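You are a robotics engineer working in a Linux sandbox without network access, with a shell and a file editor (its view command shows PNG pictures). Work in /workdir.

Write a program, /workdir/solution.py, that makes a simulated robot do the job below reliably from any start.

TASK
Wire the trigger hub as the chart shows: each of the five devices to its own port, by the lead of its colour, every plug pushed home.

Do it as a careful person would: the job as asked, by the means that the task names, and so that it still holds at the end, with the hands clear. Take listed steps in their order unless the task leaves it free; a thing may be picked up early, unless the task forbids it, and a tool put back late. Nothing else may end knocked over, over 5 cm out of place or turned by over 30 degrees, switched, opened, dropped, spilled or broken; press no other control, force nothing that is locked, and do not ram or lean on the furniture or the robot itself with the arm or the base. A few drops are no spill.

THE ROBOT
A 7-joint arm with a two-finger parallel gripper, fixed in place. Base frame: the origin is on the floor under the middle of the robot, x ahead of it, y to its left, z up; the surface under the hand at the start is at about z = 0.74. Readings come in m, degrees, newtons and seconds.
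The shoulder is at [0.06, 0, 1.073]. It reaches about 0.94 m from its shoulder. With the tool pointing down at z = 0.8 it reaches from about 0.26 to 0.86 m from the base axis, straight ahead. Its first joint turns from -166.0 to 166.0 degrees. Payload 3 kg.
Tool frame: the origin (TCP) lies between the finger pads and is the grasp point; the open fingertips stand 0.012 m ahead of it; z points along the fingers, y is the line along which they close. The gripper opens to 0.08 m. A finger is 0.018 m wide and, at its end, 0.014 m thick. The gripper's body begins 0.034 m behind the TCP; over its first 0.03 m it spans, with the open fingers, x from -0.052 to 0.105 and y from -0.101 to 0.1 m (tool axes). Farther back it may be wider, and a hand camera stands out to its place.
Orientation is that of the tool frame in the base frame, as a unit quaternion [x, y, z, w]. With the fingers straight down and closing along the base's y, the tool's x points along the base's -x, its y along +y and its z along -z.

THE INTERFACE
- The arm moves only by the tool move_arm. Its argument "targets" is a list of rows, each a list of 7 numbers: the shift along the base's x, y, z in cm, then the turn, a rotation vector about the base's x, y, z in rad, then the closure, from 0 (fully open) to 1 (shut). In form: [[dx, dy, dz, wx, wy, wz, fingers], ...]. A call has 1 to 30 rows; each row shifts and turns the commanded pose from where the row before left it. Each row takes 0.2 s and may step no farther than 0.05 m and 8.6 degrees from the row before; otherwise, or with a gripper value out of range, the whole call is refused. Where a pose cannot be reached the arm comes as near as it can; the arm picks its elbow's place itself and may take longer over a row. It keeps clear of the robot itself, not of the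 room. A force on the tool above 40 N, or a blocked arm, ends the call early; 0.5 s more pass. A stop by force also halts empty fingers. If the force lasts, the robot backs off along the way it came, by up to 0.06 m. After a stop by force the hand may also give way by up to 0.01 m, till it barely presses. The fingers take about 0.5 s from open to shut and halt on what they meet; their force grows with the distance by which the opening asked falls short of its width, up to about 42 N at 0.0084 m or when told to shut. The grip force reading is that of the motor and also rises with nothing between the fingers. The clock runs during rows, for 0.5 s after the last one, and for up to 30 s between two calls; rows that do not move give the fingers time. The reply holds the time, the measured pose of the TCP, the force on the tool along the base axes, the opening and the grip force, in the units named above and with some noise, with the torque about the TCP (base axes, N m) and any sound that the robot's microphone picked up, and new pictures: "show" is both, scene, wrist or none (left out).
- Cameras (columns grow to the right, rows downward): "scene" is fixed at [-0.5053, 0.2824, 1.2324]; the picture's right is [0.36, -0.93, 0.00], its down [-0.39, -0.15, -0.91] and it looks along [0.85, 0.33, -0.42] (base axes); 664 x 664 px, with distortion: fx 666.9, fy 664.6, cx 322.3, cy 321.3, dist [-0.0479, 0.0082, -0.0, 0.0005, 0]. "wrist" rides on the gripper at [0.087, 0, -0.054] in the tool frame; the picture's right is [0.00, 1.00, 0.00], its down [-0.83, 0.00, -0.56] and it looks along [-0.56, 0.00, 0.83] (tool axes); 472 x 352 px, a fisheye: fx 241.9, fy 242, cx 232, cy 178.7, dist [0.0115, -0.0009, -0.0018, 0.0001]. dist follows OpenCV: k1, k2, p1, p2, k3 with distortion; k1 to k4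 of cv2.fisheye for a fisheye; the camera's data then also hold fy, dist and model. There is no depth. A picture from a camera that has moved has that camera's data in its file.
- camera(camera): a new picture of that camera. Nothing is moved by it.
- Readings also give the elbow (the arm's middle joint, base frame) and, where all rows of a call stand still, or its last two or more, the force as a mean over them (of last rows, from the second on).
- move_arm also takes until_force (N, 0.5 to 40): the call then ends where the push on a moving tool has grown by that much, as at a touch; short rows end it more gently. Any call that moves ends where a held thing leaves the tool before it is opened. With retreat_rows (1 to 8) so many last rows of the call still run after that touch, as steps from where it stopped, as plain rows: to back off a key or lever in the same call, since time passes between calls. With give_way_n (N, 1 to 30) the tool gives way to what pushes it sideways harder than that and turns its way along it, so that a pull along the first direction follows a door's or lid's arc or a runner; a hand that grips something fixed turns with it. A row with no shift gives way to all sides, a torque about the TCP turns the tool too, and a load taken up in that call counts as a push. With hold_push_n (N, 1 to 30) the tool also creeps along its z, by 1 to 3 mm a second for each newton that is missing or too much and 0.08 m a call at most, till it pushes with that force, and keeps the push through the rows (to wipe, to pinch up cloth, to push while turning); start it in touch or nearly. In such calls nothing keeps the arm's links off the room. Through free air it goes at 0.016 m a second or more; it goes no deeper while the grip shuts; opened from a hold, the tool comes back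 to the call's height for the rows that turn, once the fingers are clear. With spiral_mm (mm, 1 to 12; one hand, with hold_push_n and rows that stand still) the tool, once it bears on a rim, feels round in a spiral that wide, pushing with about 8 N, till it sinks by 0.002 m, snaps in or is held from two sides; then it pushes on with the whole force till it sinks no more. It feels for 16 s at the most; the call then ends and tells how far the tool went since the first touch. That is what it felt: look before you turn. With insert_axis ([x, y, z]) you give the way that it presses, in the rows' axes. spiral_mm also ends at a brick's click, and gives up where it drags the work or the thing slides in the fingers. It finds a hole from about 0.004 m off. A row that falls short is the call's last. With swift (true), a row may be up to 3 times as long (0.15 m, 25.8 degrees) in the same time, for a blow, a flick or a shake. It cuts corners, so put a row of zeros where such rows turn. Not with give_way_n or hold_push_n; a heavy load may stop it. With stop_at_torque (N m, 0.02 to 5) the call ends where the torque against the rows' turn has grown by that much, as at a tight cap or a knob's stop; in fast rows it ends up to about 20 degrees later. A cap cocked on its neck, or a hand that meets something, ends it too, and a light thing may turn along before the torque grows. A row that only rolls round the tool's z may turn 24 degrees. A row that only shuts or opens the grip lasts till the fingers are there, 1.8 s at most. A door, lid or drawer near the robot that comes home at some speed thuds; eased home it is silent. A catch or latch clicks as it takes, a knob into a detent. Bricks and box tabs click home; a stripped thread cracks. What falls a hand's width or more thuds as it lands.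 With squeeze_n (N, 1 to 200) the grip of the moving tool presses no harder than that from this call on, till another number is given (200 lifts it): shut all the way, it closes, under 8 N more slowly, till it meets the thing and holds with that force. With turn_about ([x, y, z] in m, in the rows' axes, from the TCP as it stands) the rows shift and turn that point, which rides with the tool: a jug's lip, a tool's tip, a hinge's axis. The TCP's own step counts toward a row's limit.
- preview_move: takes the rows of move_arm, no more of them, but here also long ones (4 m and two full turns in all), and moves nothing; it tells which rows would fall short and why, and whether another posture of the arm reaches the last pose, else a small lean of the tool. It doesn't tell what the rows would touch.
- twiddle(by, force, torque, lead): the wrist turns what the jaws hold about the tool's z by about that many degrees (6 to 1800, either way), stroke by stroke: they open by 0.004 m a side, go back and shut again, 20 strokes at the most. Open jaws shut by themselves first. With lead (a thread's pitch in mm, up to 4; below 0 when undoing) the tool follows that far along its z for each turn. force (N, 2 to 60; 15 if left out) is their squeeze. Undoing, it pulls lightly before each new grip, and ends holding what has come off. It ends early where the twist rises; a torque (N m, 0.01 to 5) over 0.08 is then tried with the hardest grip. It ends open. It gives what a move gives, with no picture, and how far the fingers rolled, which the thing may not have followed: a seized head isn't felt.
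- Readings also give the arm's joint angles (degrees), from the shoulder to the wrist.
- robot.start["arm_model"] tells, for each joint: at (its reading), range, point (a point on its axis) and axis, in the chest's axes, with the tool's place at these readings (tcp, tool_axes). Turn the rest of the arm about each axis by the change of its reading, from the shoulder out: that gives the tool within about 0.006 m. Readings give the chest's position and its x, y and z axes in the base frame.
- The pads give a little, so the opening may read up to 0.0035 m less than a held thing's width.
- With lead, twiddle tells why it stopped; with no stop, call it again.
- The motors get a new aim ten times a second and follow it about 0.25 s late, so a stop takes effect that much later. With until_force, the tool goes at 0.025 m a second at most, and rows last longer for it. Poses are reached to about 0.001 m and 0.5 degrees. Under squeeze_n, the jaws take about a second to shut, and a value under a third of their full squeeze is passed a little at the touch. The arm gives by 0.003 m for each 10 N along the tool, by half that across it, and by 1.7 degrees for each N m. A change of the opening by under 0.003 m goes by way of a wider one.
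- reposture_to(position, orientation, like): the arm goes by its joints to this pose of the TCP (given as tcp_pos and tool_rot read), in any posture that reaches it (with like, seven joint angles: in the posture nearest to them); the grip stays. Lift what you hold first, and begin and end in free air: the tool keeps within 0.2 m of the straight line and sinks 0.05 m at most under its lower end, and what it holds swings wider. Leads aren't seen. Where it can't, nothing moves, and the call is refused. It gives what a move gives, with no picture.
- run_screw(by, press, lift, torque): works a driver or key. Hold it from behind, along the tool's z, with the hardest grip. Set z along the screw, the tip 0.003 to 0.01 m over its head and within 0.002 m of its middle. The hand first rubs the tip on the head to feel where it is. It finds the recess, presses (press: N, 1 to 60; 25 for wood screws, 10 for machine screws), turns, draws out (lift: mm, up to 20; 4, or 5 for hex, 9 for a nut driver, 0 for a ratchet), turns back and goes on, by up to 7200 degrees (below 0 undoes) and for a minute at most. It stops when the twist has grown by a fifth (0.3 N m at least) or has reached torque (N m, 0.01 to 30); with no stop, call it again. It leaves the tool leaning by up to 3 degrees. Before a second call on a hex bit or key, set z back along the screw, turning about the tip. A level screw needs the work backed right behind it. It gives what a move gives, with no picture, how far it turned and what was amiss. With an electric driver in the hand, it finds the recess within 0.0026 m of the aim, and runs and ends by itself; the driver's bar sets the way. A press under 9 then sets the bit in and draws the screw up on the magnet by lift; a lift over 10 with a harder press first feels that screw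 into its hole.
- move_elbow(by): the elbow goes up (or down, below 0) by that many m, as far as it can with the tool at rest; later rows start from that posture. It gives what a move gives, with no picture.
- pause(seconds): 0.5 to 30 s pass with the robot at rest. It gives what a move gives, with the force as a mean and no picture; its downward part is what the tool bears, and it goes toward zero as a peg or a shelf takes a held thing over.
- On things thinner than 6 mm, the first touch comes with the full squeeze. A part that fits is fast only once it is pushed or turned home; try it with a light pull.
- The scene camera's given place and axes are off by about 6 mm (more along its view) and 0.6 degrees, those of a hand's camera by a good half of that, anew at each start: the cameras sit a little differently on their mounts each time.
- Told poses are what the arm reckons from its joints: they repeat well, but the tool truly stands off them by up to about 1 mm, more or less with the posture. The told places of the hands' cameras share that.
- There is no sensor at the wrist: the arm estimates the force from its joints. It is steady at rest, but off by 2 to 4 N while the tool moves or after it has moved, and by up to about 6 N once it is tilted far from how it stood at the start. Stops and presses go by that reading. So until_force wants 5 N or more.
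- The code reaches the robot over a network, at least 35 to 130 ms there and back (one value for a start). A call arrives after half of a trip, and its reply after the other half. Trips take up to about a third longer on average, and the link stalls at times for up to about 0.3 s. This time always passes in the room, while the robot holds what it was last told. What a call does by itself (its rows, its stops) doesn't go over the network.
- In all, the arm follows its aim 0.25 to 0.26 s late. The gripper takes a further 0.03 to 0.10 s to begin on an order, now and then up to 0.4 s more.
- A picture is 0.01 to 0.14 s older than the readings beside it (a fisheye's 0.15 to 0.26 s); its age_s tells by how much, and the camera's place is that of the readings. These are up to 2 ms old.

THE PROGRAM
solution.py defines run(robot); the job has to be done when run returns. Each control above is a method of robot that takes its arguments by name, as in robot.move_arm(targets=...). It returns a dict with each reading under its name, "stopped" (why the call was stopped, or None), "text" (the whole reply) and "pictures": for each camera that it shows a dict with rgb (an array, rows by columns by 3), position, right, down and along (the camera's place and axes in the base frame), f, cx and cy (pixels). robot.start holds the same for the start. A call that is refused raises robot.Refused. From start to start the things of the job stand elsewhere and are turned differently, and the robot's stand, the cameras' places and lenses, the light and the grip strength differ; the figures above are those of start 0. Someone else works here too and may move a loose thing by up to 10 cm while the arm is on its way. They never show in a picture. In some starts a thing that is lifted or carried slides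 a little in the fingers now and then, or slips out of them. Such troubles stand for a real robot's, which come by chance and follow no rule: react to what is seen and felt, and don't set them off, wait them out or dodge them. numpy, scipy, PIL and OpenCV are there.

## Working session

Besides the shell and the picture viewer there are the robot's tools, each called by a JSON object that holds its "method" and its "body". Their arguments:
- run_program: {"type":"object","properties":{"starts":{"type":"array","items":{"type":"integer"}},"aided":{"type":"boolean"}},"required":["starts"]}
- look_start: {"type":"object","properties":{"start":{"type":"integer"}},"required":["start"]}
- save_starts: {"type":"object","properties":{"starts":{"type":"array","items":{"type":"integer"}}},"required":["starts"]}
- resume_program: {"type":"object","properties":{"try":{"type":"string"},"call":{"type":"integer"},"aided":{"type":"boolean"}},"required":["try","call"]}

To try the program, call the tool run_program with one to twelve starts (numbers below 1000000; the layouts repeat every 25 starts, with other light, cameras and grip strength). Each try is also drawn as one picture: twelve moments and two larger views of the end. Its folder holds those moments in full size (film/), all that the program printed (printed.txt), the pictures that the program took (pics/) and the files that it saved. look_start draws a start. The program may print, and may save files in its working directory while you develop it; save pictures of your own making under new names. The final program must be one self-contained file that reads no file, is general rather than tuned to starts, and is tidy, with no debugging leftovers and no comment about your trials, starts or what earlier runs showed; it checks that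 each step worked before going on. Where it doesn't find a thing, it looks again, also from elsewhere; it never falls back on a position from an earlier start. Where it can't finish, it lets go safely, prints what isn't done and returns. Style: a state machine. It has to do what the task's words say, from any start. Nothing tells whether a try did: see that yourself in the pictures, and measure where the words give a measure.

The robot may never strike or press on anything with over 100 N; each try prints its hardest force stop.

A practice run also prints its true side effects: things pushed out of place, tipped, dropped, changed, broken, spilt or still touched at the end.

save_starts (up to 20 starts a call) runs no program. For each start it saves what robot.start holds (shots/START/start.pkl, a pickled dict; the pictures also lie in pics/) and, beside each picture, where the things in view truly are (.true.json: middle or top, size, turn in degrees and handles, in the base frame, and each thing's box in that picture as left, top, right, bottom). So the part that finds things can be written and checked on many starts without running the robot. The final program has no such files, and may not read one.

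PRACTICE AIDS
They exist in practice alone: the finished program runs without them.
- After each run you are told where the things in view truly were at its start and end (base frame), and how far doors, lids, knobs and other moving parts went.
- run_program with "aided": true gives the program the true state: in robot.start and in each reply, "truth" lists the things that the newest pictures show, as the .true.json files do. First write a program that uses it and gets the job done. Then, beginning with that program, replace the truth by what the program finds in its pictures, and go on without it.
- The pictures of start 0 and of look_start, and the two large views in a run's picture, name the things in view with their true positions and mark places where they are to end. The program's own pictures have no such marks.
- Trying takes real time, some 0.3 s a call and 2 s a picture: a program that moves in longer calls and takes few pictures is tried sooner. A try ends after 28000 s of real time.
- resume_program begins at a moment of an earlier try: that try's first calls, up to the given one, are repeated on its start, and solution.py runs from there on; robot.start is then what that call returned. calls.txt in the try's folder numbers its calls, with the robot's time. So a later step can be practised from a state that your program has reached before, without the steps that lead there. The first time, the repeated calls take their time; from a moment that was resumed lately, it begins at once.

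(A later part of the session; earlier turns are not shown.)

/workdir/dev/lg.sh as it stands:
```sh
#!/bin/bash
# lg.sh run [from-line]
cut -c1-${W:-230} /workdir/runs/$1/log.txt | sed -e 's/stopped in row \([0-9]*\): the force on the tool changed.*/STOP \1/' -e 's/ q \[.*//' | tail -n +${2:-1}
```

```bash
cd /workdir; W=220 dev/lg.sh 012_start0 | sed -n '/insert the yellow/,$p' | head -12; head -1 runs/012_start0/log.txt | cut -c1-200; grep -m1 mount runs/012_start0/log.txt | cut -c1-130; sed -n '/def plugs/,/return sorted/p' solution.py; ls runs/012_start0/pics | wc -l
```

```text
[249|430|p63] insert the yellow port of the device snap True gap -1.0 -> release
[254|439|p64]    seat m=1.00 [ 1.5 -0.8  0. ]
[254|439|p64] inspect [('the yellow port of the device', True, 0.0)]
[258|449|p66]    straighten [66.3, 11.6, 25.3, 114.7, -4.5, 71.7, 4.0] -> [91.8, 10.6, -1.5, 114.8, 0.6, 71.6, 0.2] 1.8s [-0. -0.  0.]
[260|454|p67]    seat m=1.00 [ 1.1 -0.6  0. ]
[262|461|p68]    seat m=0.23 [20.  -0.1  0. ]
[262|461|p68] inspect [('the yellow port of the hub', False, 0.0), ('the yellow port of the device', True, 0.0)]
[262|461|p68] choose -> sweep ('sweep', 'yellow', '0.094', '(-0.167,0.053)', '0', '(-0.167,0.135)', '2.30')
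[264|466|p69]    fit ['LYING'] yellow m=0.45 d [-7.5 16.5 -0. ] 13.7 -0.0 err [ 13.3  -9.4 -25.5] yaw -14 pitch -0.0 tilt 90 ft [0.765, 0.779] | prior 
[270|472|p69]    send {'until_force': 8} (-0.143,0.042) h=0.0155 F [-0.1  0.1 -1.7] w 0.0 []
[276|485|p71]    straighten [55.8, 13.3, 36.7, 114.4, -7.4, 72.1, 6.5] -> [92.7, 10.8, -2.3, 114.6, 0.8, 71.6, 0.2] 2.2s [-0.001  0.    -0.   ]
[278|490|p72]    seat m=1.00 [ 1.2 -0.5  0. ]
[33|50|p16] mount [1.2 0.5 1.5] [ 0.2  -0.17  0.16] [0.23455842 0.72956964 0.74      ] 90.02016222857394 [('g', '(-0.084,0.000)', np.float64(0.7715), 8), ('p', '(-0.042,-0.000)', np.float64(0.7715), 9
[33|50|p16] mount [1.2 0.5 1.5] [ 0.2  -0.17  0.16] [0.23455842 0.72956964 0.74      ] 90.02016222857394 [('g', '(-0.084,0.000)', 
    def plugs(self, colour, wired):
        """The loose plugs of this colour, from the right to the left; those in the wired ports are left out."""
        own, found = self.mask(colour).astype(np.float32), []
        fill, smooth = cv2.GaussianBlur(own, (0, 0), 6), cv2.blur(own, (5, 5))
        yaws = np.linspace(-np.pi, np.pi, 72, endpoint=False)
        ways = np.array([heading(yaw) for yaw in yaws])[:, None]
        while fill.max() > 0.55 and len(found) < 2:
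            cell = np.unravel_index(fill.argmax(), fill.shape)
            cv2.circle(fill, (int(cell[1]), int(cell[0])), 22, 0, -1)
            place = self.points[cell] + (PLUG_HEIGHT / 2 - CORD) * UP
            behind = self.sample(smooth, place - ways * np.arange(0.012, 0.04, 0.002)[:, None]).mean(1)
            view = min(self.views, key=lambda v: v.grain(place) + v.sample(v.hand, place, 1))
            plug = Plug(colour, place, yaws[behind.argmax()]).fitted([view], LYING)
            if plug.match > 0.5 and np.linalg.norm(plug.place - place) < BODY / 2 and not any(map(plug.lies_at, wired)):
                found.append(plug)
        return sorted(found, key=lambda plug: self.row.s(plug.place))
380
```

```bash
cd /workdir && W=260 dev/lg.sh 012_start9 | tail -24; W=260 dev/lg.sh 012_start6 | grep -B4 -A3 "release RAISED"
```

```text
[485|874|p129]    send {'until_force': 10} (0.350,0.221) h=0.0160 F [-2.1  0.9  3. ] w 0.025 []
[489|881|p130]    fit ['HELD'] blue m=0.94 d [0.6 0.1 0.6] -0.0 -0.6 err [-0.2  0.2 -0.3] yaw -0 pitch -25.7 tilt 66 ft [0.775, 0.807] | prior err [-0.8  0.1 -0.9] yaw -0 pitch -25.1 tilt 66 ft [0.775, 0.807]
[489|881|p130]    fit ['SLID'] blue m=0.98 d [0.7 0.1 0.6] -0.0 -1.6 err [-0.1  0.2 -0.2] yaw -0 pitch -26.7 tilt 66 ft [0.775, 0.807] | prior 
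[494|891|p130]    send {'until_force': 18} (0.290,0.020) h=0.0407 F [-0.9  2.8  1. ] w 0.0163 ['heard: snap', "STOP 20
[494|891|p130] insert the blue port of the device snap True gap -1.0 -> release
[498|898|p130]    send {} (0.274,0.042) h=0.1440 F [-0.4  0.8  1.9] w 0.0 ['out of reach, approached as far as the arm can: row 11 (row 11: joint 6, 7 at its end (1 is at the shoulder); short by 0.003 m and 7.0 degrees)']
[498|898|p130] inspect RAISED Setback('the arm fell short of its goal')
[498|898|p130] release RAISED Setback('the arm fell short of its goal')
[500|900|p130]    send {} (0.266,0.052) h=0.1667 F [-0.3  2.9  0.8] w 0.008 ['out of reach, approached as far as the arm can: row 3 (row 3: joint 5, 6, 7 at its end (1 is at the shoulder); short by 0.014 m and 1.0 degrees)']
[502|902|p130]    send {} (0.266,0.053) h=0.1656 F [-1.5  3.4 -0.2] w 0.0 ['out of reach, approached as far as the arm can: row 3 (row 3: joint 6, 7 at its end (1 is at the shoulder); short by 0.021 m and 7.0 degrees)']
[502|902|p130] look RAISED Setback('the arm fell short of its goal')
[504|904|p130]    send {} (0.260,0.061) h=0.1823 F [-1.9 -0.6  2.1] w 0.008 ['out of reach, approached as far as the arm can: row 2 (row 2: joint 5, 6, 7 at its end (1 is at the shoulder); short by 0.008 m and 1.0 degrees)']
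[506|906|p130]    send {} (0.259,0.063) h=0.1825 F [-0.7 -1.1  1.5] w 0.0 ['out of reach, approached as far as the arm can: row 3 (row 3: joint 5, 6, 7 at its end (1 is at the shoulder); short by 0.017 m and 7.0 degrees)']
[506|906|p130] look RAISED Setback('the arm fell short of its goal')
[508|908|p130]    send {} (0.252,0.072) h=0.1986 F [ 0.1 -0.4  1. ] w 0.008 ['out of reach, approached as far as the arm can: row 2 (row 2: joint 5, 6, 7 at its end (1 is at the shoulder); short by 0.008 m and 1.0 degrees)']
[510|911|p130]    send {} (0.253,0.072) h=0.1976 F [-0.4  1.5  3.1] w 0.0 ['out of reach, approached as far as the arm can: row 3 (row 3: joint 5, 6, 7 at its end (1 is at the shoulder); short by 0.018 m and 7.0 degrees)']
[510|911|p130] look RAISED Setback('the arm fell short of its goal')
[512|913|p130]    send {} (0.248,0.077) h=0.2088 F [-2.1 -1.9  0.8] w 0.008 ['out of reach, approached as far as the arm can: row 2 (row 2: joint 5, 6, 7 at its end (1 is at the shoulder); short by 0.014 m and 1.0 degrees)']
[514|915|p130]    send {} (0.249,0.078) h=0.2074 F [-0.3  0.2  1.8] w 0.0 ['out of reach, approached as far as the arm can: row 3 (row 3: joint 5, 6, 7 at its end (1 is at the shoulder); short by 0.017 m and 7.0 degrees)']
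[514|915|p130] look RAISED Setback('the arm fell short of its goal')
[516|917|p130]    send {} (0.245,0.084) h=0.2178 F [-1.   1.9  1.1] w 0.008 ['out of reach, approached as far as the arm can: row 2 (row 2: joint 5, 6, 7 at its end (1 is at the shoulder); short by 0.014 m and 1.0 degrees)']
[518|920|p130]    send {} (0.244,0.086) h=0.2192 F [-1.8  1.7  1.4] w 0.0 ['out of reach, approached as far as the arm can: row 3 (row 3: joint 5, 6, 7 at its end (1 is at the shoulder); short by 0.013 m and 7.0 degrees)']
[518|920|p130] look RAISED Setback('the arm fell short of its goal')
[519|921|p130]    send {} (0.239,0.088) h=0.2205 F [-3.2  1.5  1.7] w 0.0801 ['out of reach, approached as far as the arm can: row 3 (row 3: joint 5, 6, 7 at its end (1 is at the shoulder); short by 0.029 m and 6.0 degrees)']
[281|503|p75]    send {'until_force': 10} (-0.170,0.032) h=0.0401 F [ 0.9 -0.7  1. ] w 0.0211 []
[283|507|p75]    send {'until_force': 18} (-0.170,0.028) h=0.0401 F [ 1.8 -0.2  1.3] w 0.0115 ["STOP 10
[284|524|p75]    send {'hold_push_n': 20, 'spiral_mm': 4} (-0.171,0.027) h=0.0425 F [14.8  9.8 -5.7] w 0.0115 ['the tool went since the first touch: [0.001, -0.0008, 0.0025]']
[284|524|p75] insert the yellow port of the device snap False gap 0.2 -> release
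[287|528|p75] release RAISED Setback('the arm fell short of its goal')
[295|543|p78]    seat m=1.00 [-1.2 -1.  -0. ]
[297|546|p79]    seat m=0.27 [19.1 -0.1  0. ]
[297|546|p79] inspect [('the yellow port of the hub', False, 0.0), ('the yellow port of the device', True, 0.0)]
```

```bash
cd /workdir/dev && wc -l p*.py dbg.py && cat p1_view.py
```

```text
  286 p1_view.py
  188 p2_leads.py
  165 p3_arm.py
  116 p4_plan.py
  461 p5_job.py
    9 pics.py
   87 dbg.py
 1312 total
import collections
import itertools

import cv2
import numpy as np
from scipy import ndimage
from scipy.optimize import least_squares
from scipy.spatial.transform import Rotation
from scipy.special import expit

# ------------------------------------------------------------------ the things
TABLE_Z = 0.74
PORT_HEIGHT = 0.0315                # a socket's middle over the table
PORT_PITCH = 0.042                  # between the hub's ports
PLATE = (0.030, 0.026)              # the coloured plate round a socket
HUES = {"red": 1, "yellow": 46, "green": 137, "blue": 221, "purple": 267}
COLOURS = list(HUES)
SOCKET = {"red": (0.0066, 0.0066), "yellow": (0.0046, 0.0046), "green": (0.0066, 0.0066),
          "blue": (0.0130, 0.0088), "purple": (0.0130, 0.0054)}
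FLAT = ("blue", "purple")           # box-shaped plugs; the others are round
UP = np.array([0.0, 0.0, 1.0])


def heading(angle):
    return np.array([np.cos(angle), np.sin(angle), 0.0])


def leftward(angle):
    return np.array([-np.sin(angle), np.cos(angle), 0.0])


def wrap(angle):
    return (angle + np.pi) % (2 * np.pi) - np.pi


def box_corners(*spans):
    return np.array(list(itertools.product(*spans)), float)


def disc(radius):
    return cv2.getStructuringElement(cv2.MORPH_ELLIPSE, (2 * radius + 1, 2 * radius + 1))


# -------------------------------------------------------------------- pictures
class View:
    """A picture with its camera; `mount` corrects the camera's told pose."""

    def __init__(self, picture, mount=None, reading=None):
        u, _, vt = np.linalg.svd(np.array([picture[k] for k in ("right", "down", "along")], float))
        self.told_axes = u @ vt
        self.told_place = np.array(picture["position"], float)
        self.focal = np.array([picture["f"], picture.get("fy", picture["f"])], float)
        self.centre = np.array([picture["cx"], picture["cy"]], float)
        self.dist = np.array(picture.get("dist", np.zeros(5)), float)
        self.fisheye = picture.get("model") == "fisheye"
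        self.remount(np.zeros(6) if mount is None else mount)
        self._balance(np.asarray(picture["rgb"], np.float32))
        self.hand = np.zeros(self.label.shape, np.uint8)
        if reading is not None:
            self._mark_hand(reading)

    def remount(self, mount):
        self.axes = Rotation.from_rotvec(mount[3:]).as_matrix() @ self.told_axes
        self.place = self.told_place + mount[:3] @ self.told_axes

    def _balance(self, rgb):
        """Scale the picture so that the table is a neutral 1, and label its colours."""
        sample = rgb[::4, ::4].reshape(-1, 3)
        light = sample.mean(1)
        pale = (light > np.percentile(light, 50)) & (np.ptp(sample, axis=1) < 0.25 * light)
        self.rgb = rgb / np.maximum(np.median(sample[pale] if pale.any() else sample, 0), 1).astype(np.float32)
        hue, saturation, value = cv2.split(cv2.cvtColor(cv2.GaussianBlur(self.rgb, (0, 0), 0.6), cv2.COLOR_RGB2HSV))
        self.chroma = saturation * value
        self.label = np.full(hue.shape, -1, np.int8)
        vivid = (saturation > 0.22) & (self.chroma > 0.085)
        for index, colour in enumerate(COLOURS):
            strength = saturation * (vivid & (np.abs((hue - HUES[colour] + 180) % 360 - 180) < 19))
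            self.label[strength > 0.5 * cv2.dilate(strength, disc(2))] = index

    def _mark_hand(self, reading):
        """Mark the pixels that the robot's own fingers and hand hide."""
        tcp, axes = np.array(reading["tcp_pos"]), Rotation.from_quat(reading["tool_rot"]).as_matrix()
        half = reading["grip_width"] / 2
        parts = [box_corners((-0.02, 0.02), (y, y + 0.05), (-0.042, -0.035)) for y in np.arange(-0.1, 0.1, 0.05)]
        for side in (1, -1):
            pad = box_corners((-0.009, 0.009), (half, half + 0.014), (-0.008, 0.012))
            root = box_corners((-0.011, 0.011), (half + 0.012, half + 0.028), (-0.036, -0.022))
            parts += [pad * [1, side, 1], np.vstack([pad[pad[:, 2] < 0], root]) * [1, side, 1]]
        for part in parts:
            outline = cv2.convexHull(np.rint(self.project(tcp + part @ axes.T)).astype(np.int32))
            cv2.fillConvexPoly(self.hand, outline, 1)

    def mask(self, colour):
        return self.label == COLOURS.index(colour)

    def edge_distance(self, colour):
        """Each pixel's distance from the edge of the colour, below 0 inside it."""
        mask = self.mask(colour).astype(np.uint8)
        inner, outer = (cv2.distanceTransform(m, cv2.DIST_L2, 5) for m in (mask, 1 - mask))
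        return cv2.GaussianBlur(np.where(mask, 0.5 - inner, np.minimum(outer, 50) - 0.5), (0, 0), 0.7)

    def project(self, points):
        x, y, z = np.moveaxis((np.asarray(points, float) - self.place) @ self.axes.T, -1, 0)
        if self.fisheye:
            radius = np.hypot(x, y) + 1e-12
            angle = np.arctan2(radius, z)
            scale = angle * self._radial(angle ** 2) / radius
        else:
            z = np.maximum(z, 1e-3)
            scale = self._radial((x * x + y * y) / z ** 2) / z
        return np.stack([x * scale, y * scale], -1) * self.focal + self.centre

    def _radial(self, square):
        k = self.dist[:4] if self.fisheye else self.dist[:2]
        return 1 + square * np.polyval(k[::-1], square)

    def rays(self, pixels):
        flat = (np.asarray(pixels, float) - self.centre) / self.focal
        bent = np.linalg.norm(flat, axis=-1, keepdims=True) + 1e-12
        true = bent
        for _ in range(5):
            true = bent / self._radial(true ** 2)
        angle = true if self.fisheye else np.arctan(true)
        return np.concatenate([flat / bent * np.sin(angle), np.cos(angle)], -1) @ self.axes

    def on_plane(self, pixels, point, normal):
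        rays = self.rays(pixels)
        return self.place + rays * (((point - self.place) @ normal) / (rays @ normal))[..., None]

    def grain(self, points):
        """How much of the table a pixel covers at these points."""
        return np.sum((points - self.place) ** 2, -1) / (self.place[2] - TABLE_Z) / self.focal[0]

    def inside(self, pixels, margin=2):
        """Whether the pixels lie in the usable part of the picture."""
        height, width = self.label.shape
        x, y = np.moveaxis(pixels, -1, 0)
        good = (x > margin) & (y > margin) & (x < width - 1 - margin) & (y < height - 1 - margin)
        if self.fisheye:
            good &= np.hypot(x - width / 2, y - height / 2) < 0.52 * width - margin
        return good

    def sample(self, layer, points, outside=0):
        """What a layer of the picture holds where the points show."""
        pixels = self.project(points)
        seen = self.inside(pixels)
        x, y = np.moveaxis(np.where(seen[..., None], np.rint(pixels), 0).astype(int), -1, 0)
        return np.where(seen, layer[y, x], outside)


# ----------------------------------------------------------------------- ports
def plate_points(centre, yaw, across, upward):
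    """Points of a port's face; `yaw` is the way in which a plug goes in."""
    across, upward = np.meshgrid(across, upward)
    return centre[..., None, :] + across.reshape(-1, 1) * leftward(yaw) + upward.reshape(-1, 1) * UP


def plate_score(view, colour, centre, yaw):
    """Near 1 where the colour fills a plate at this place, with a dark housing round it."""
    strength = view.chroma * view.mask(colour)
    inner = view.sample(strength, plate_points(centre, yaw, np.linspace(-0.012, 0.012, 4), [-0.01, -0.007, 0.007, 0.01]))
    beside = plate_points(centre, yaw, [-0.0195, 0.0195], [-0.008, 0, 0.008])
    outer = np.concatenate([beside, plate_points(centre, yaw, [-0.01, 0, 0.01], [-0.019, 0.019])], -2)
    contrast = 1 - view.sample(strength, outer).mean(-1) / (inner.mean(-1) + 1e-6)
    dark = (view.sample(view.rgb.min(2), beside, 1) < 0.55).mean(-1)
    return (inner > 0.5 * inner.max(-1, keepdims=True)).mean(-1) * np.clip(1.5 * contrast, 0, 1) * (0.5 + 0.5 * dark)


def find_hub(view):
    """The hub as (middle port, yaw, colours from the right to the left), or None."""
    level = np.array([0, 0, TABLE_Z + PORT_HEIGHT])
    spots = []
    for colour in COLOURS:
        _, _, stats, centres = cv2.connectedComponentsWithStats(view.mask(colour).astype(np.uint8))
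        for pixel in centres[1:][stats[1:, cv2.CC_STAT_AREA] >= 12]:
            if view.rays(pixel)[2] < -0.05:
                spots.append((colour, view.on_plane(pixel, level, UP)))
    best, best_score = None, 0.5
    for (first_colour, first), (last_colour, last) in itertools.combinations(spots, 2):
        if first_colour == last_colour or abs(np.linalg.norm(last - first) / (4 * PORT_PITCH) - 1) > 0.15:
            continue
        yaw = np.arctan2(first[0] - last[0], last[1] - first[1])
        places = np.linspace(first, last, 5)
        if heading(yaw) @ (first - view.place) < 0:
            yaw, places = wrap(yaw + np.pi), places[::-1]
        scores = np.array([plate_score(view, c, places, yaw) for c in COLOURS]).T
        order = scores.argmax(1)
        if len(set(order)) == 5 and scores.max(1).mean() > best_score:
            best, best_score = (places[2], yaw, [COLOURS[i] for i in order]), scores.max(1).mean()
    return best


def fit_plate(view, colour, centre, yaw):
    """The pixel of a socket's middle, from a fit of plate and socket; None unless it is in clear view."""
    corners = view.project(plate_points(centre, yaw, [-0.024, 0.024], [-0.022, 0.022]))
    rim = view.project(plate_points(centre, yaw, [-0.016, 0.016], [-0.014, 0.014]))
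    if not view.inside(rim).all() or view.sample(view.hand, plate_points(
            centre, yaw, np.linspace(-0.017, 0.017, 5), np.linspace(-0.014, 0.014, 5))).any():
        return None
    low = np.maximum(corners.min(0), 0).astype(int)
    high = np.minimum(corners.max(0), np.array(view.label.shape[::-1]) - 1).astype(int)
    pixels = np.stack(np.meshgrid(np.arange(low[0], high[0] + 1), np.arange(low[1], high[1] + 1)), -1).reshape(-1, 2)
    face = np.array([leftward(yaw), UP])
    spots = (view.on_plane(pixels, centre, heading(yaw)) - centre) @ face.T
    rgb = view.rgb[pixels[:, 1], pixels[:, 0]]
    blur = 0.55 * np.array(PLATE) / [np.linalg.norm(rim[1] - rim[0]), np.linalg.norm(rim[2] - rim[0])]
    half_plate, half_socket = np.array(PLATE) / 2, np.array(SOCKET[colour]) / 2

    def misfit(shift, near):
        offset = np.abs(spots[near] - shift)
        plate = expit((half_plate - offset) / blur).prod(1)
        if colour in FLAT:
            socket, ring = (expit((half_socket + grow - offset) / blur).prod(1) for grow in (0, 0.0008))
        else:
            radius = np.linalg.norm(offset, axis=1)
            socket, ring = (expit((half_socket[0] + grow - radius) / blur.mean()) for grow in (0, 0.0008))
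        slope = spots[near] * 50 * plate[:, None]
        basis = np.column_stack([np.ones(len(plate)), plate, socket, ring, slope])
        return (basis @ np.linalg.lstsq(basis, rgb[near], rcond=None)[0] - rgb[near]).ravel()

    shift = np.zeros(2)
    for _ in range(2):
        near = (np.abs(spots - shift) < half_plate + [0.003, 0.0018]).all(1)
        if near.sum() < 100:
            return None
        fit = least_squares(misfit, shift, args=(near,), x_scale=0.001, diff_step=None, max_nfev=12)
        shift = fit.x
    unexplained = np.mean(fit.fun ** 2) / rgb[near].var(0).mean()
    found = centre + shift @ face
    if unexplained > 0.35 or plate_score(view, colour, found, yaw) < 0.55:
        return None
    return view.project(found)


def find_device(views, colour, hub, yaw):
    """Where a plate of this colour stands in line with the hub, or None."""
    sideways = np.arange(0.125, 0.6, 0.002)
    along, depth = np.meshgrid(np.r_[-sideways, sideways], np.arange(-0.021, 0.022, 0.003))
    places = hub + along.reshape(-1, 1) * leftward(yaw) + depth.reshape(-1, 1) * heading(yaw)
    scores = np.max([plate_score(view, colour, places, yaw) for view in views], 0) - 4 * np.abs(depth.ravel())
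    best = places[scores.argmax()]
    close = (scores > scores.max() - 0.1) & (np.linalg.norm(places - best, axis=1) < 0.012)
    return places[close].mean(0) if scores.max() > 0.55 else None


class Port:
    def __init__(self, colour, on_hub, place):
        self.colour, self.on_hub, self.place = colour, on_hub, place
        self.sightings = []
        self.wired = False
        self.gap = 0.0                  # how far its plug is seen to stand out
        self.firm = False               # its plug snapped in, or was pressed a second time

    @property
    def done(self):
        return self.wired and self.firm and not self.gap

    def __str__(self):
        return f"the {self.colour} port of the {'hub' if self.on_hub else 'device'}"


def adjust(ports, yaw, mount):
    """Fit the ports' places and the hand camera's mount to all sightings; returns the row's yaw and the mount."""
    views = {id(view): view for port in ports for view, _ in port.sightings}
    hub = [port for port in ports if port.on_hub]
    devices = [port for port in ports if not port.on_hub]
    steps = (np.arange(5) - 2)[:, None] * PORT_PITCH

    def places(x):
        return np.vstack([x[7:10] + steps * leftward(x[6]), x[10:].reshape(-1, 3)])

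    def misfit(x):
        for view in views.values():
            view.remount(x[:6])
        seen = [view.project(place) - pixel for port, place in zip(hub + devices, places(x))
                for view, pixel in port.sightings]
        level = (places(x)[:, 2] - TABLE_Z - PORT_HEIGHT) / 0.0005
        in_line = (places(x)[5:] - x[7:10]) @ heading(x[6]) / 0.004
        return np.concatenate(seen + [level, in_line, x[:3] / 0.005, x[3:6] / 0.007, 20 * (x[7:] - guess[7:])])

    guess = np.concatenate([mount, [yaw], hub[2].place] + [port.place for port in devices])
    x = least_squares(misfit, guess, loss="soft_l1", f_scale=1.0, x_scale=0.001, max_nfev=30).x
    misfit(x)
    for port, place in zip(hub + devices, places(x)):
        port.place = place
    return x[6], x[:6]
```

```bash
cd /workdir/dev && cat p2_leads.py
```

```text
# ----------------------------------------------------------------------- leads
BODY = 0.028                        # length of a plug's coloured body
PLUG_HEIGHT = 0.013
TIP = {"red": 0.009, "yellow": 0.013, "green": 0.009, "blue": 0.012, "purple": 0.008}
CORD = 0.004                        # a cord's thickness
LEAD_SPAN = 0.42                    # between the two plugs of a lead that lies straight
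CORD_STEP = 0.008
CELL = 0.001
MAP_S, MAP_D = (-0.50, 0.48), (0.006, 0.46)


def plug_width(colour):
    return 0.017 if colour in FLAT else 0.013


class Row:
    """The line of the ports: s runs to the left along it, d from it toward the robot."""

    def __init__(self, hub, yaw):
        self.origin, self.yaw = np.array([hub[0], hub[1], TABLE_Z]), yaw
        self.axes = np.array([leftward(yaw), -heading(yaw), UP])

    def at(self, s, d, height=0.0):
        return self.origin + np.stack(np.broadcast_arrays(s, d, height), -1) @ self.axes

    def s(self, points):
        return (points - self.origin) @ self.axes[0]

    def d(self, points):
        return (points - self.origin) @ self.axes[1]


class Plug:
    """A plug's pose: the middle of its body, the way its tip points, and how far the tip is raised."""

    def __init__(self, colour, place, yaw, pitch=0.0):
        self.colour, self.place, self.yaw, self.pitch = colour, place, yaw, pitch
        self.match = 0.0

    @property
    def axes(self):
        return Rotation.from_euler("ZY", [self.yaw, -self.pitch]).as_matrix()

    @property
    def tip(self):
        return self.place + self.axes[:, 0] * (BODY / 2 + TIP[self.colour])

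    def moved(self, change):
        """The plug shifted along its own axes, turned and pitched."""
        return Plug(self.colour, self.place + self.axes @ change[:3], self.yaw + change[3], self.pitch + change[4])

    def lies_at(self, port):
        return np.linalg.norm((self.place - port.place)[:2]) < BODY

    def world(self, points):
        return self.place + points @ self.axes.T

    def outline(self, view):
        """Points of the body, in its own axes, that form its outline in the view, apart from the cord's root."""
        angle = np.linspace(0, 2 * np.pi, 24, endpoint=False)
        circle = np.column_stack([np.cos(angle), np.sin(angle)])
        section = np.sign(circle) * np.abs(circle) ** (0.15 if self.colour in FLAT else 1.0)
        section *= [plug_width(self.colour) / 2, PLUG_HEIGHT / 2]
        body = np.array([(x, *point) for x in (-BODY / 2, BODY / 2) for point in section])
        pixels = view.project(self.world(body))
        hull = cv2.convexHull(pixels.astype(np.float32), returnPoints=False).ravel()
        hull = np.append(hull, hull[0])
        run = np.append(0, np.cumsum(np.linalg.norm(np.diff(pixels[hull], axis=0), axis=1)))
        points = np.column_stack([np.interp(np.linspace(0, run[-1], 60, endpoint=False), run, v) for v in body[hull].T])
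        root = np.array([(x, *point) for x in (-BODY / 2, -BODY / 2 - 0.015) for point in 0.0045 * circle])
        root = cv2.convexHull(view.project(self.world(root)).astype(np.float32))
        pixels = view.project(self.world(points))
        free = np.array([cv2.pointPolygonTest(root, (float(x), float(y)), False) < 0 for x, y in pixels])
        return points[free & view.inside(pixels)]

    def fitted(self, views, slack, up_to=BODY):
        """The pose that fits the body's outline, from its back `up_to` so far; `slack` says how free each change is."""
        edges = [view.edge_distance(self.colour) for view in views]

        def gaps(x, outlines):
            plug = self.moved(x[:5] * slack)
            return np.concatenate([ndimage.map_coordinates(edge, view.project(plug.world(points)).T[::-1], order=1)
                                   for view, edge, points in zip(views, edges, outlines)]) - 0.3 * x[5]

        def misfit(x, outlines, softness):
            gap = gaps(x, outlines)
            return np.append(np.sign(gap) * softness * np.sqrt(np.log1p((gap / softness) ** 2)), x)

        x, probes = np.zeros(6), 0.01 * np.eye(6)
        for softness in (3.0, 1.2, 0.7):
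            outlines = [self.moved(x[:5] * slack).outline(view) for view in views]
            outlines = [points[points[:, 0] <= up_to - BODY / 2 + 1e-6] for points in outlines]
            if min(map(len, outlines)) < 15:
                return Plug(self.colour, self.place, self.yaw, self.pitch)
            x = least_squares(misfit, x, lambda v, *args: np.transpose(
                [misfit(v + probe, *args) - misfit(v - probe, *args) for probe in probes]) / 0.02,
                args=(outlines, softness), max_nfev=12).x
        plug = self.moved(x[:5] * slack)
        plug.match = np.mean(np.abs(gaps(x, outlines)) < 1.3)
        return plug


LYING = np.array([0.005, 0.005, 1e-5, 0.2, 1e-4])      # the slack of a plug that lies flat on the table,
RESTING = np.array([0.005, 0.005, 0.002, 0.2, 0.03])   # of one that may rest on something,
HELD = np.array([0.001, 0.001, 0.001, 0.01, 0.01])     # of one in the fingers,
SLID = np.array([0.002, 0.001, 0.005, 0.01, 0.15])     # of one that has slid in them
SEATED = np.array([0.005, 0.001, 1e-4, 0.01, 0.01])    # and of one in its port


def seating(view, port, yaw):
    """Whether the port holds a plug, and how far that stands out if it is not home."""
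    home = Plug(port.colour, port.place - BODY / 2 * heading(yaw), yaw)
    starts = [home.moved([-gap, 0, 0, 0, 0]) for gap in np.linspace(0, TIP[port.colour], 3)]
    plug = max((start.fitted([view], SEATED, up_to=0.016) for start in starts), key=lambda plug: plug.match)
    gap, aside, _ = home.axes.T @ (home.place - plug.place)
    body = plug.world(box_corners(np.linspace(-BODY / 2 + 0.002, 0.002, 8), [-0.004, 0, 0.004], [0]))
    if (plug.match < 0.6 or abs(aside) > 0.003 or not -0.006 < gap < TIP[port.colour] + 0.002
            or view.sample(view.mask(port.colour), body).mean() < 0.85):
        return False, 0.0
    return True, gap if gap > 0.002 else 0.0


class Layout:
    """The table in front of the row as seen from above, each spot taken from the view that shows it best."""

    def __init__(self, row, views):
        self.row, self.views = row, views
        self.points = row.at(*np.meshgrid(np.arange(*MAP_S, CELL), np.arange(*MAP_D, CELL)), CORD)
        self.label = np.full(self.points.shape[:2], -1, np.int8)
        finest = np.full(self.label.shape, np.inf)
        for view in views:
            label = view.sample(np.where(view.hand, -2, view.label), self.points, -2)
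            grain = view.grain(self.points)
            better = (label > -2) & (grain < finest)
            self.label[better], finest[better] = label[better], grain[better]
        self.thick = {colour: cv2.morphologyEx(self.mask(colour), cv2.MORPH_OPEN, disc(4)) for colour in COLOURS}

    def mask(self, colour):
        return (self.label == COLOURS.index(colour)).astype(np.uint8)

    def others(self, colour):
        return ((self.label >= 0) & (self.label != COLOURS.index(colour))).astype(np.uint8)

    def sample(self, layer, points):
        cells = np.array([self.row.d(points) - MAP_D[0], self.row.s(points) - MAP_S[0]]) / CELL
        return ndimage.map_coordinates(layer, cells.reshape(2, -1), float, order=1).reshape(cells.shape[1:])

    def plugs(self, colour, wired):
        """The loose plugs of this colour, from the right to the left; those in the wired ports are left out."""
        own, found = self.mask(colour).astype(np.float32), []
        fill, smooth = cv2.GaussianBlur(own, (0, 0), 6), cv2.blur(own, (5, 5))
        yaws = np.linspace(-np.pi, np.pi, 72, endpoint=False)
        ways = np.array([heading(yaw) for yaw in yaws])[:, None]
        while fill.max() > 0.55 and len(found) < 2:
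            cell = np.unravel_index(fill.argmax(), fill.shape)
            cv2.circle(fill, (int(cell[1]), int(cell[0])), 22, 0, -1)
            place = self.points[cell] + (PLUG_HEIGHT / 2 - CORD) * UP
            behind = self.sample(smooth, place - ways * np.arange(0.012, 0.04, 0.002)[:, None]).mean(1)
            view = min(self.views, key=lambda v: v.grain(place) + v.sample(v.hand, place, 1))
            plug = Plug(colour, place, yaws[behind.argmax()]).fitted([view], LYING)
            if plug.match > 0.5 and np.linalg.norm(plug.place - place) < BODY / 2 and not any(map(plug.lies_at, wired)):
                found.append(plug)
        return sorted(found, key=lambda plug: self.row.s(plug.place))

    def cord(self, plug, length=0.2):
        """Points along the cord that leaves a plug."""
        worth = cv2.GaussianBlur(self.mask(plug.colour) + np.float32(0.3) * self.others(plug.colour), (0, 0), 1.5)
        paths = (plug.place - BODY / 2 * heading(plug.yaw))[None, None]
        yaws, scores = np.array([plug.yaw + np.pi]), np.zeros(1)
        turns = np.linspace(-0.3, 0.3, 7)
        for _ in range(int(length / CORD_STEP)):
            yaws = (yaws[:, None] + turns).ravel()
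            paths = np.repeat(paths, len(turns), 0)
            ends = paths[:, -1] + CORD_STEP * np.column_stack([np.cos(yaws), np.sin(yaws), 0 * yaws])
            scores = (scores[:, None] - 2 * turns ** 2).ravel() + self.sample(worth, ends)
            best = np.argsort(-scores)[:80]
            paths, yaws, scores = np.concatenate([paths, ends[:, None]], 1)[best], yaws[best], scores[best]
        return paths[0]

    def lying_over(self, plug):
        """The colours of the leads that hide a stretch of this plug's half of its cord."""
        path = self.cord(plug)
        points = np.concatenate([np.linspace(a, b, 8, endpoint=False) for a, b in zip(path, path[1:])])
        across = np.cross(UP, np.gradient(points, axis=0))[:, None] / CELL * np.linspace(-0.003, 0.003, 7)[:, None]
        seen = {colour: self.sample(self.mask(colour), points[:, None] + across).max(1) > 0.5 for colour in COLOURS}
        return {colour for colour in COLOURS if np.sum(seen[colour] & ~seen[plug.colour]) >= 3}
```

```bash
cd /workdir/dev && cat p3_arm.py p4_plan.py
```

```text
# --------------------------------------------------------------------- the arm
SHOULDER = np.array([0.06, 0.0, 1.073])
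WRIST = (0.207, 0.088)              # the wrist's middle lies so far behind the TCP, and so far off the tool's axis
STRETCH = 0.717                     # the farthest that it gets from the shoulder
MAX_OPENING = 0.08
HOVER = 0.145                       # with its TCP this high over the table the hand clears every device
HAND = np.vstack([box_corners((-0.022, 0.022), (-0.102, 0.102), (-0.034, -0.10)),      # body
                  box_corners([-0.054], (-0.04, 0.04), (-0.04, -0.09)),                # housing on its front
                  box_corners([0.102], (-0.018, 0.018), (-0.044, -0.07))])             # camera

Pose = collections.namedtuple("Pose", "place yaw lean")


class Setback(Exception):
    """A step did not work out; the state machine recovers and looks again."""


def tool_axes(yaw, lean):
    """Fingers down, the camera behind them as seen along `yaw`, the hand leaning back by `lean`."""
    return Rotation.from_euler("ZY", [yaw, -lean]).as_matrix() @ np.diag([-1.0, 1.0, -1.0])


def wrist_turn(place, yaw):
    """How far the last joint stands from the middle of its range."""
    return wrap(yaw - np.arctan2(place[1] - SHOULDER[1], place[0] - SHOULDER[0]) - np.pi / 4)


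def wrist_yaw(place, yaw):
    """The yaw, unwrapped so that it runs over the range of the last joint."""
    return np.arctan2(place[1] - SHOULDER[1], place[0] - SHOULDER[0]) + np.pi / 4 + wrist_turn(place, yaw)


def in_reach(pose):
    """Whether a pose is neither too far off for the arm nor too near its base."""
    along = tool_axes(pose.yaw, pose.lean)[:, 2]
    wrist = pose.place - WRIST[0] * along - SHOULDER
    stretch = np.hypot(wrist @ along, np.linalg.norm(np.cross(wrist, along)) - WRIST[1])
    return stretch < STRETCH and np.hypot(*wrist[:2]) > 0.265 and abs(wrist_turn(pose.place, pose.yaw)) < 2.55


def touch_height(lean):
    """The TCP's height over the table when the fingertips touch it."""
    return 0.0126 * np.cos(lean) + 0.009 * abs(np.sin(lean))


def at_height(place, height):
    return np.array([place[0], place[1], TABLE_Z + height])


def off_base(place):
    """The nearest place that leaves the arm room to rise."""
    outward = (place - SHOULDER) * [1, 1, 0]
    return place + outward * max(0.34 / np.linalg.norm(outward) - 1, 0)


class Arm:
    def __init__(self, robot):
        self.robot = robot
        self.reading = robot.start
        self.opening = MAX_OPENING
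        self.mount = np.zeros(6)
        self.snapped = False

    @property
    def place(self):
        return np.array(self.reading["tcp_pos"], float)

    @property
    def axes(self):
        return Rotation.from_quat(self.reading["tool_rot"]).as_matrix()

    @property
    def angles(self):
        """The hand's yaw, lean and sideways roll."""
        yaw, pitch, roll = Rotation.from_matrix(self.axes @ np.diag([-1.0, 1.0, -1.0])).as_euler("ZYX")
        return np.array([wrist_yaw(self.place, yaw), -pitch, roll])

    @property
    def pose(self):
        return Pose(self.place, *self.angles[:2])

    @property
    def force(self):
        return np.array(self.reading["force"], float)

    @property
    def width(self):
        return self.reading["grip_width"]

    def row(self, shift=(0, 0, 0), turn=(0, 0, 0)):
        return [float(v) for v in (*np.multiply(shift, 100), *turn, 1 - self.opening / MAX_OPENING)]

    def send(self, rows, **options):
        """Run the rows; tells whether they ran to their end."""
        for first in range(0, len(rows), 30):
            self.reading = self.robot.move_arm(targets=rows[first:first + 30], **options)
            self.snapped |= any(line.startswith("heard") and "snap" in line for line in self.reading["text"].split("\n"))
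            if self.reading["stopped"] or "out of reach" in self.reading["text"]:
                return False
        return True

    def route(self, poses, step, turn_step=0.13):
        """For each pose, the rows that lead on to it."""
        place, angles, legs = self.place, self.angles, []
        for goal, yaw, lean in poses:
            goal_angles = np.array([wrist_yaw(goal, yaw), lean, 0.0])
            count = int(max(np.linalg.norm(goal - place) / step, np.linalg.norm(goal_angles - angles) / turn_step)) + 1
            turns = Rotation.from_euler("ZYX", np.linspace(angles, goal_angles, count + 1) * [1, -1, 1])
            legs.append([self.row((goal - place) / count, turn) for turn in (turns[1:] * turns[:-1].inv()).as_rotvec()])
            place, angles = goal, goal_angles
        return legs

    def drive(self, rows, goal):
        self.send(rows)
        if self.reading["stopped"]:
            raise Setback("the arm was stopped: " + self.reading["stopped"])
        if np.linalg.norm(goal.place - self.place) > 0.008:
            raise Setback("the arm fell short of its goal")

    def follow(self, poses, step=0.045):
        self.drive(sum(self.route(poses, step), []), poses[-1])

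    def travel(self, pose, opening):
        """Go to a pose by way of the height at which nothing is in the way; the fingers are set up there."""
        poses = [self.pose._replace(place=at_height(self.place, max(self.place[2] - TABLE_Z, 0.035)))]
        poses += [end._replace(place=at_height(off_base(end.place), max(end.place[2] - TABLE_Z, HOVER)))
                  for end in (self.pose, pose)]
        rise = sum(self.route(poses[:2], 0.045), [])
        self.opening = opening
        self.drive(rise + sum(self.route(poses + [pose], 0.045)[2:], []), pose)

    def straighten(self):
        """Bring the elbow back over the line from the shoulder to the hand, if it has strayed."""
        joints = list(self.reading["joint angles"])
        if abs(joints[2]) > 25:
            azimuth = np.degrees(np.arctan2(*(self.place - SHOULDER)[1::-1]))
            like = [azimuth, 10.0, 0.0, joints[3], 0.0, joints[5], azimuth - np.degrees(self.pose.yaw)]
            self.reading = self.robot.reposture_to(position=self.place.tolist(), orientation=list(self.reading["tool_rot"]),
                                                   like=[float(angle) for angle in like])

    def settle(self, pose, within=0.0004):
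        """Go to a nearby pose, and take out what is left of the error."""
        for _ in range(4):
            distance = np.linalg.norm(pose.place - self.place)
            angle = Rotation.from_matrix(tool_axes(pose.yaw, pose.lean) @ self.axes.T).magnitude()
            if distance < within and angle < 0.007:
                return
            self.follow([pose], 0.02)
        if distance > 0.002 or angle > 0.03:
            raise Setback("the arm did not reach its pose")

    def shift(self, vector, step, **options):
        count = int(np.linalg.norm(vector) / step) + 1
        return self.send([self.row(np.asarray(vector) / count)] * count, **options)

    def grip(self, opening):
        self.opening = opening
        self.send([self.row()] * 2)

    def look(self):
        """A hand-camera picture, taken with the arm at rest."""
        self.send([self.row()], show="wrist")
        return View(self.reading["pictures"]["wrist"], self.mount, self.reading)


# -------------------------------------------------------------------- planning
LEAN = np.radians(25)               # leaning back so, the hand keeps off the devices while it works at their feet
ROOM = 0.125                        # this far from the row the hand may turn freely
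PLAY = 0.008                        # by this much the fingers open wider than what they take
LANES = (0.345, 0.305, 0.265, 0.225, 0.155)      # where the leads wait, out of the way of the wired ones
GRIPS = ((0.021, LEAN), (0.025, np.radians(28)), (0.027, np.radians(30)))      # a plug is held so far behind its
#                                   front and with such a lean; the later grips reach farther

Move = collections.namedtuple("Move", "cost kind plug offset pose goal")


def hand_is_clear(row, pose):
    """Whether the hand keeps off the devices, off the plugs in their ports, and over the mapped part of the table."""
    corners = pose.place + HAND @ tool_axes(pose.yaw, pose.lean).T
    off_row = row.d(corners) > np.where(corners[:, 2] > TABLE_Z + 0.043, 0.008, 0.048)
    return (off_row & (row.s(corners) > MAP_S[0])).all()


def crowding(layout, colour, place, yaw, half_width):
    """How many square mm of other leads, and of other plugs, lie in a strip that the fingers need."""
    along, across = np.meshgrid(np.arange(-0.0105, 0.011, CELL), np.arange(-half_width, half_width, CELL))
    points = place + along[..., None] * heading(yaw) + across[..., None] * leftward(yaw)
    plugs = sum(thick for other, thick in layout.thick.items() if other != colour)
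    return layout.sample(layout.others(colour), points).sum(), layout.sample(plugs, points).sum()


def finger_span(width):
    """Half the width of the strip that the open fingers cover round a thing."""
    return (width + PLAY) / 2 + 0.015


def carry_moves(layout, plug, goal, goal_yaw):
    """The ways to take a plug, or its cord, and lay the plug down at the goal."""
    cord = layout.cord(plug)
    holds = [(abs(offset) * 20, offset, plug.place - offset * heading(plug.yaw), plug.yaw, plug_width(plug.colour))
             for offset in (0.0, -0.007, 0.007)]
    own = cv2.dilate(layout.mask(plug.colour), disc(1))
    for index in 3 + np.flatnonzero(layout.sample(own, cord[3:-2]) > 0.5):
        offset, way = BODY / 2 + index * CORD_STEP, cord[index - 2] - cord[index + 2]
        holds.append((0.8 + 10 * offset, offset, cord[index], np.arctan2(way[1], way[0]), CORD + 0.004))
    moves = []
    for cost, offset, place, yaw, width in holds:
        leads, plugs = crowding(layout, plug.colour, place, yaw, finger_span(width))
        on_cord = offset > BODY / 2
        between, _ = crowding(layout, plug.colour, place, yaw, width / 2)
        if plugs > 5 or (on_cord and leads > 5):
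            continue
        height = touch_height(0) + (0.0003 if on_cord else 0.003 if leads > 5 else 0.001)
        for flip in (0, np.pi):
            pose = Pose(at_height(place, height), yaw + flip, 0.0)
            end = Pose(at_height(goal - offset * heading(goal_yaw), height + 0.001), goal_yaw + flip, 0.0)
            turns = [wrist_turn(p.place, p.yaw) for p in (pose, end)]
            if abs(turns[1] - turns[0]) < np.pi and all(in_reach(p) and hand_is_clear(layout.row, p) for p in (pose, end)):
                total = cost + min(leads, 100) / 300 + between / 50 + max(np.abs(turns)) / 50
                moves.append(Move(total, "cord" if on_cord else "plug", plug, offset, pose, end))
    return moves


def sweep_moves(layout, plug):
    """The ways to set the shut fingers down between the row and a lead, and push the lead out from the row."""
    row, cord = layout.row, layout.cord(plug)
    body = plug.world(box_corners(np.linspace(-BODY / 2, BODY / 2 + TIP[plug.colour], 6),
                                  np.array([-0.5, 0.5]) * plug_width(plug.colour), [0]))
    overhang = 0.0075 if plug.colour in FLAT else 0.003      # of the leaning fingers, at the plug's height
    own = np.vstack([body + overhang * heading(row.yaw), cord + CORD / 2 * heading(row.yaw)])
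    spots = [(1.0, 0.0, plug.place)]
    spots += [(1.5 + 10 * index * CORD_STEP, BODY / 2 + index * CORD_STEP, cord[index]) for index in range(2, len(cord))]
    moves = []
    for cost, offset, spot in spots:
        s = row.s(spot)
        if row.d(spot) > ROOM - 0.005:
            continue
        nearest = row.d(own[np.abs(row.s(own) - s) < 0.018]).min()
        for d in np.arange(nearest - 0.006, 0.0215, -0.002):
            if crowding(layout, plug.colour, row.at(s, d - 0.005), row.yaw, 0.016)[0] < 3:
                pose, end = (Pose(row.at(s, v, touch_height(LEAN) + 0.0008), row.yaw, LEAN) for v in (d, ROOM + 0.01))
                if in_reach(pose) and hand_is_clear(row, end):
                    moves.append(Move(cost + 20 * (nearest - d - 0.006), "sweep", plug, offset, pose, end))
                    break
    return moves


def wiring_grip(layout, plug, back, lean):
    """The pose in which to take a plug for its port, `back` behind its front; None if the hand has no room."""
    place = at_height(plug.place + (BODY / 2 - back) * heading(plug.yaw), touch_height(lean) + 0.0005)
    pose = Pose(place, plug.yaw, lean)
    leads, _ = crowding(layout, plug.colour, place, plug.yaw, finger_span(plug_width(plug.colour)))
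    return pose if leads < 8 and hand_is_clear(layout.row, pose) and in_reach(pose) else None


def grip_for(port, yaw):
    """The first of the grips in which the arm can push a plug home in this port."""
    for back, lean in GRIPS:
        place = port.place - (back - 0.004) * heading(yaw) + (touch_height(lean) - PLUG_HEIGHT / 2) * UP
        if in_reach(Pose(place, yaw, lean)):
            break
    return back, lean


def clear_spot(layout, plug, anchor, anchored):
    """A place and yaw where a plug can be taken for its port, while its other end stays at the anchor."""
    row = layout.row
    room = cv2.distanceTransform(1 - layout.others(plug.colour), cv2.DIST_L2, 5) * CELL
    spots = row.at(*np.meshgrid(np.arange(-0.38, 0.37, 0.01), np.arange(0.14, 0.33, 0.01))).reshape(-1, 3)
    ways = spots - at_height(anchor, 0)
    slack = LEAD_SPAN - (0.02 if anchored else 0.0) - np.linalg.norm(ways, axis=1)
    if anchored:
        ways += 0.07 * heading(row.yaw)
    yaws = np.arctan2(ways[:, 1], ways[:, 0])
    distance = np.linalg.norm(spots - plug.place, axis=1)
    turn = np.abs([wrist_turn(spot, yaw) for spot, yaw in zip(spots, yaws)])
    cost = (distance + (distance < 0.025) + 2 * np.abs(slack) + anchored * (slack < 0)
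            + 20 * np.maximum(0.042 - layout.sample(room, spots), 0) + np.maximum(turn - 2.0, 0))
    return spots[cost.argmin()], yaws[cost.argmin()]
```

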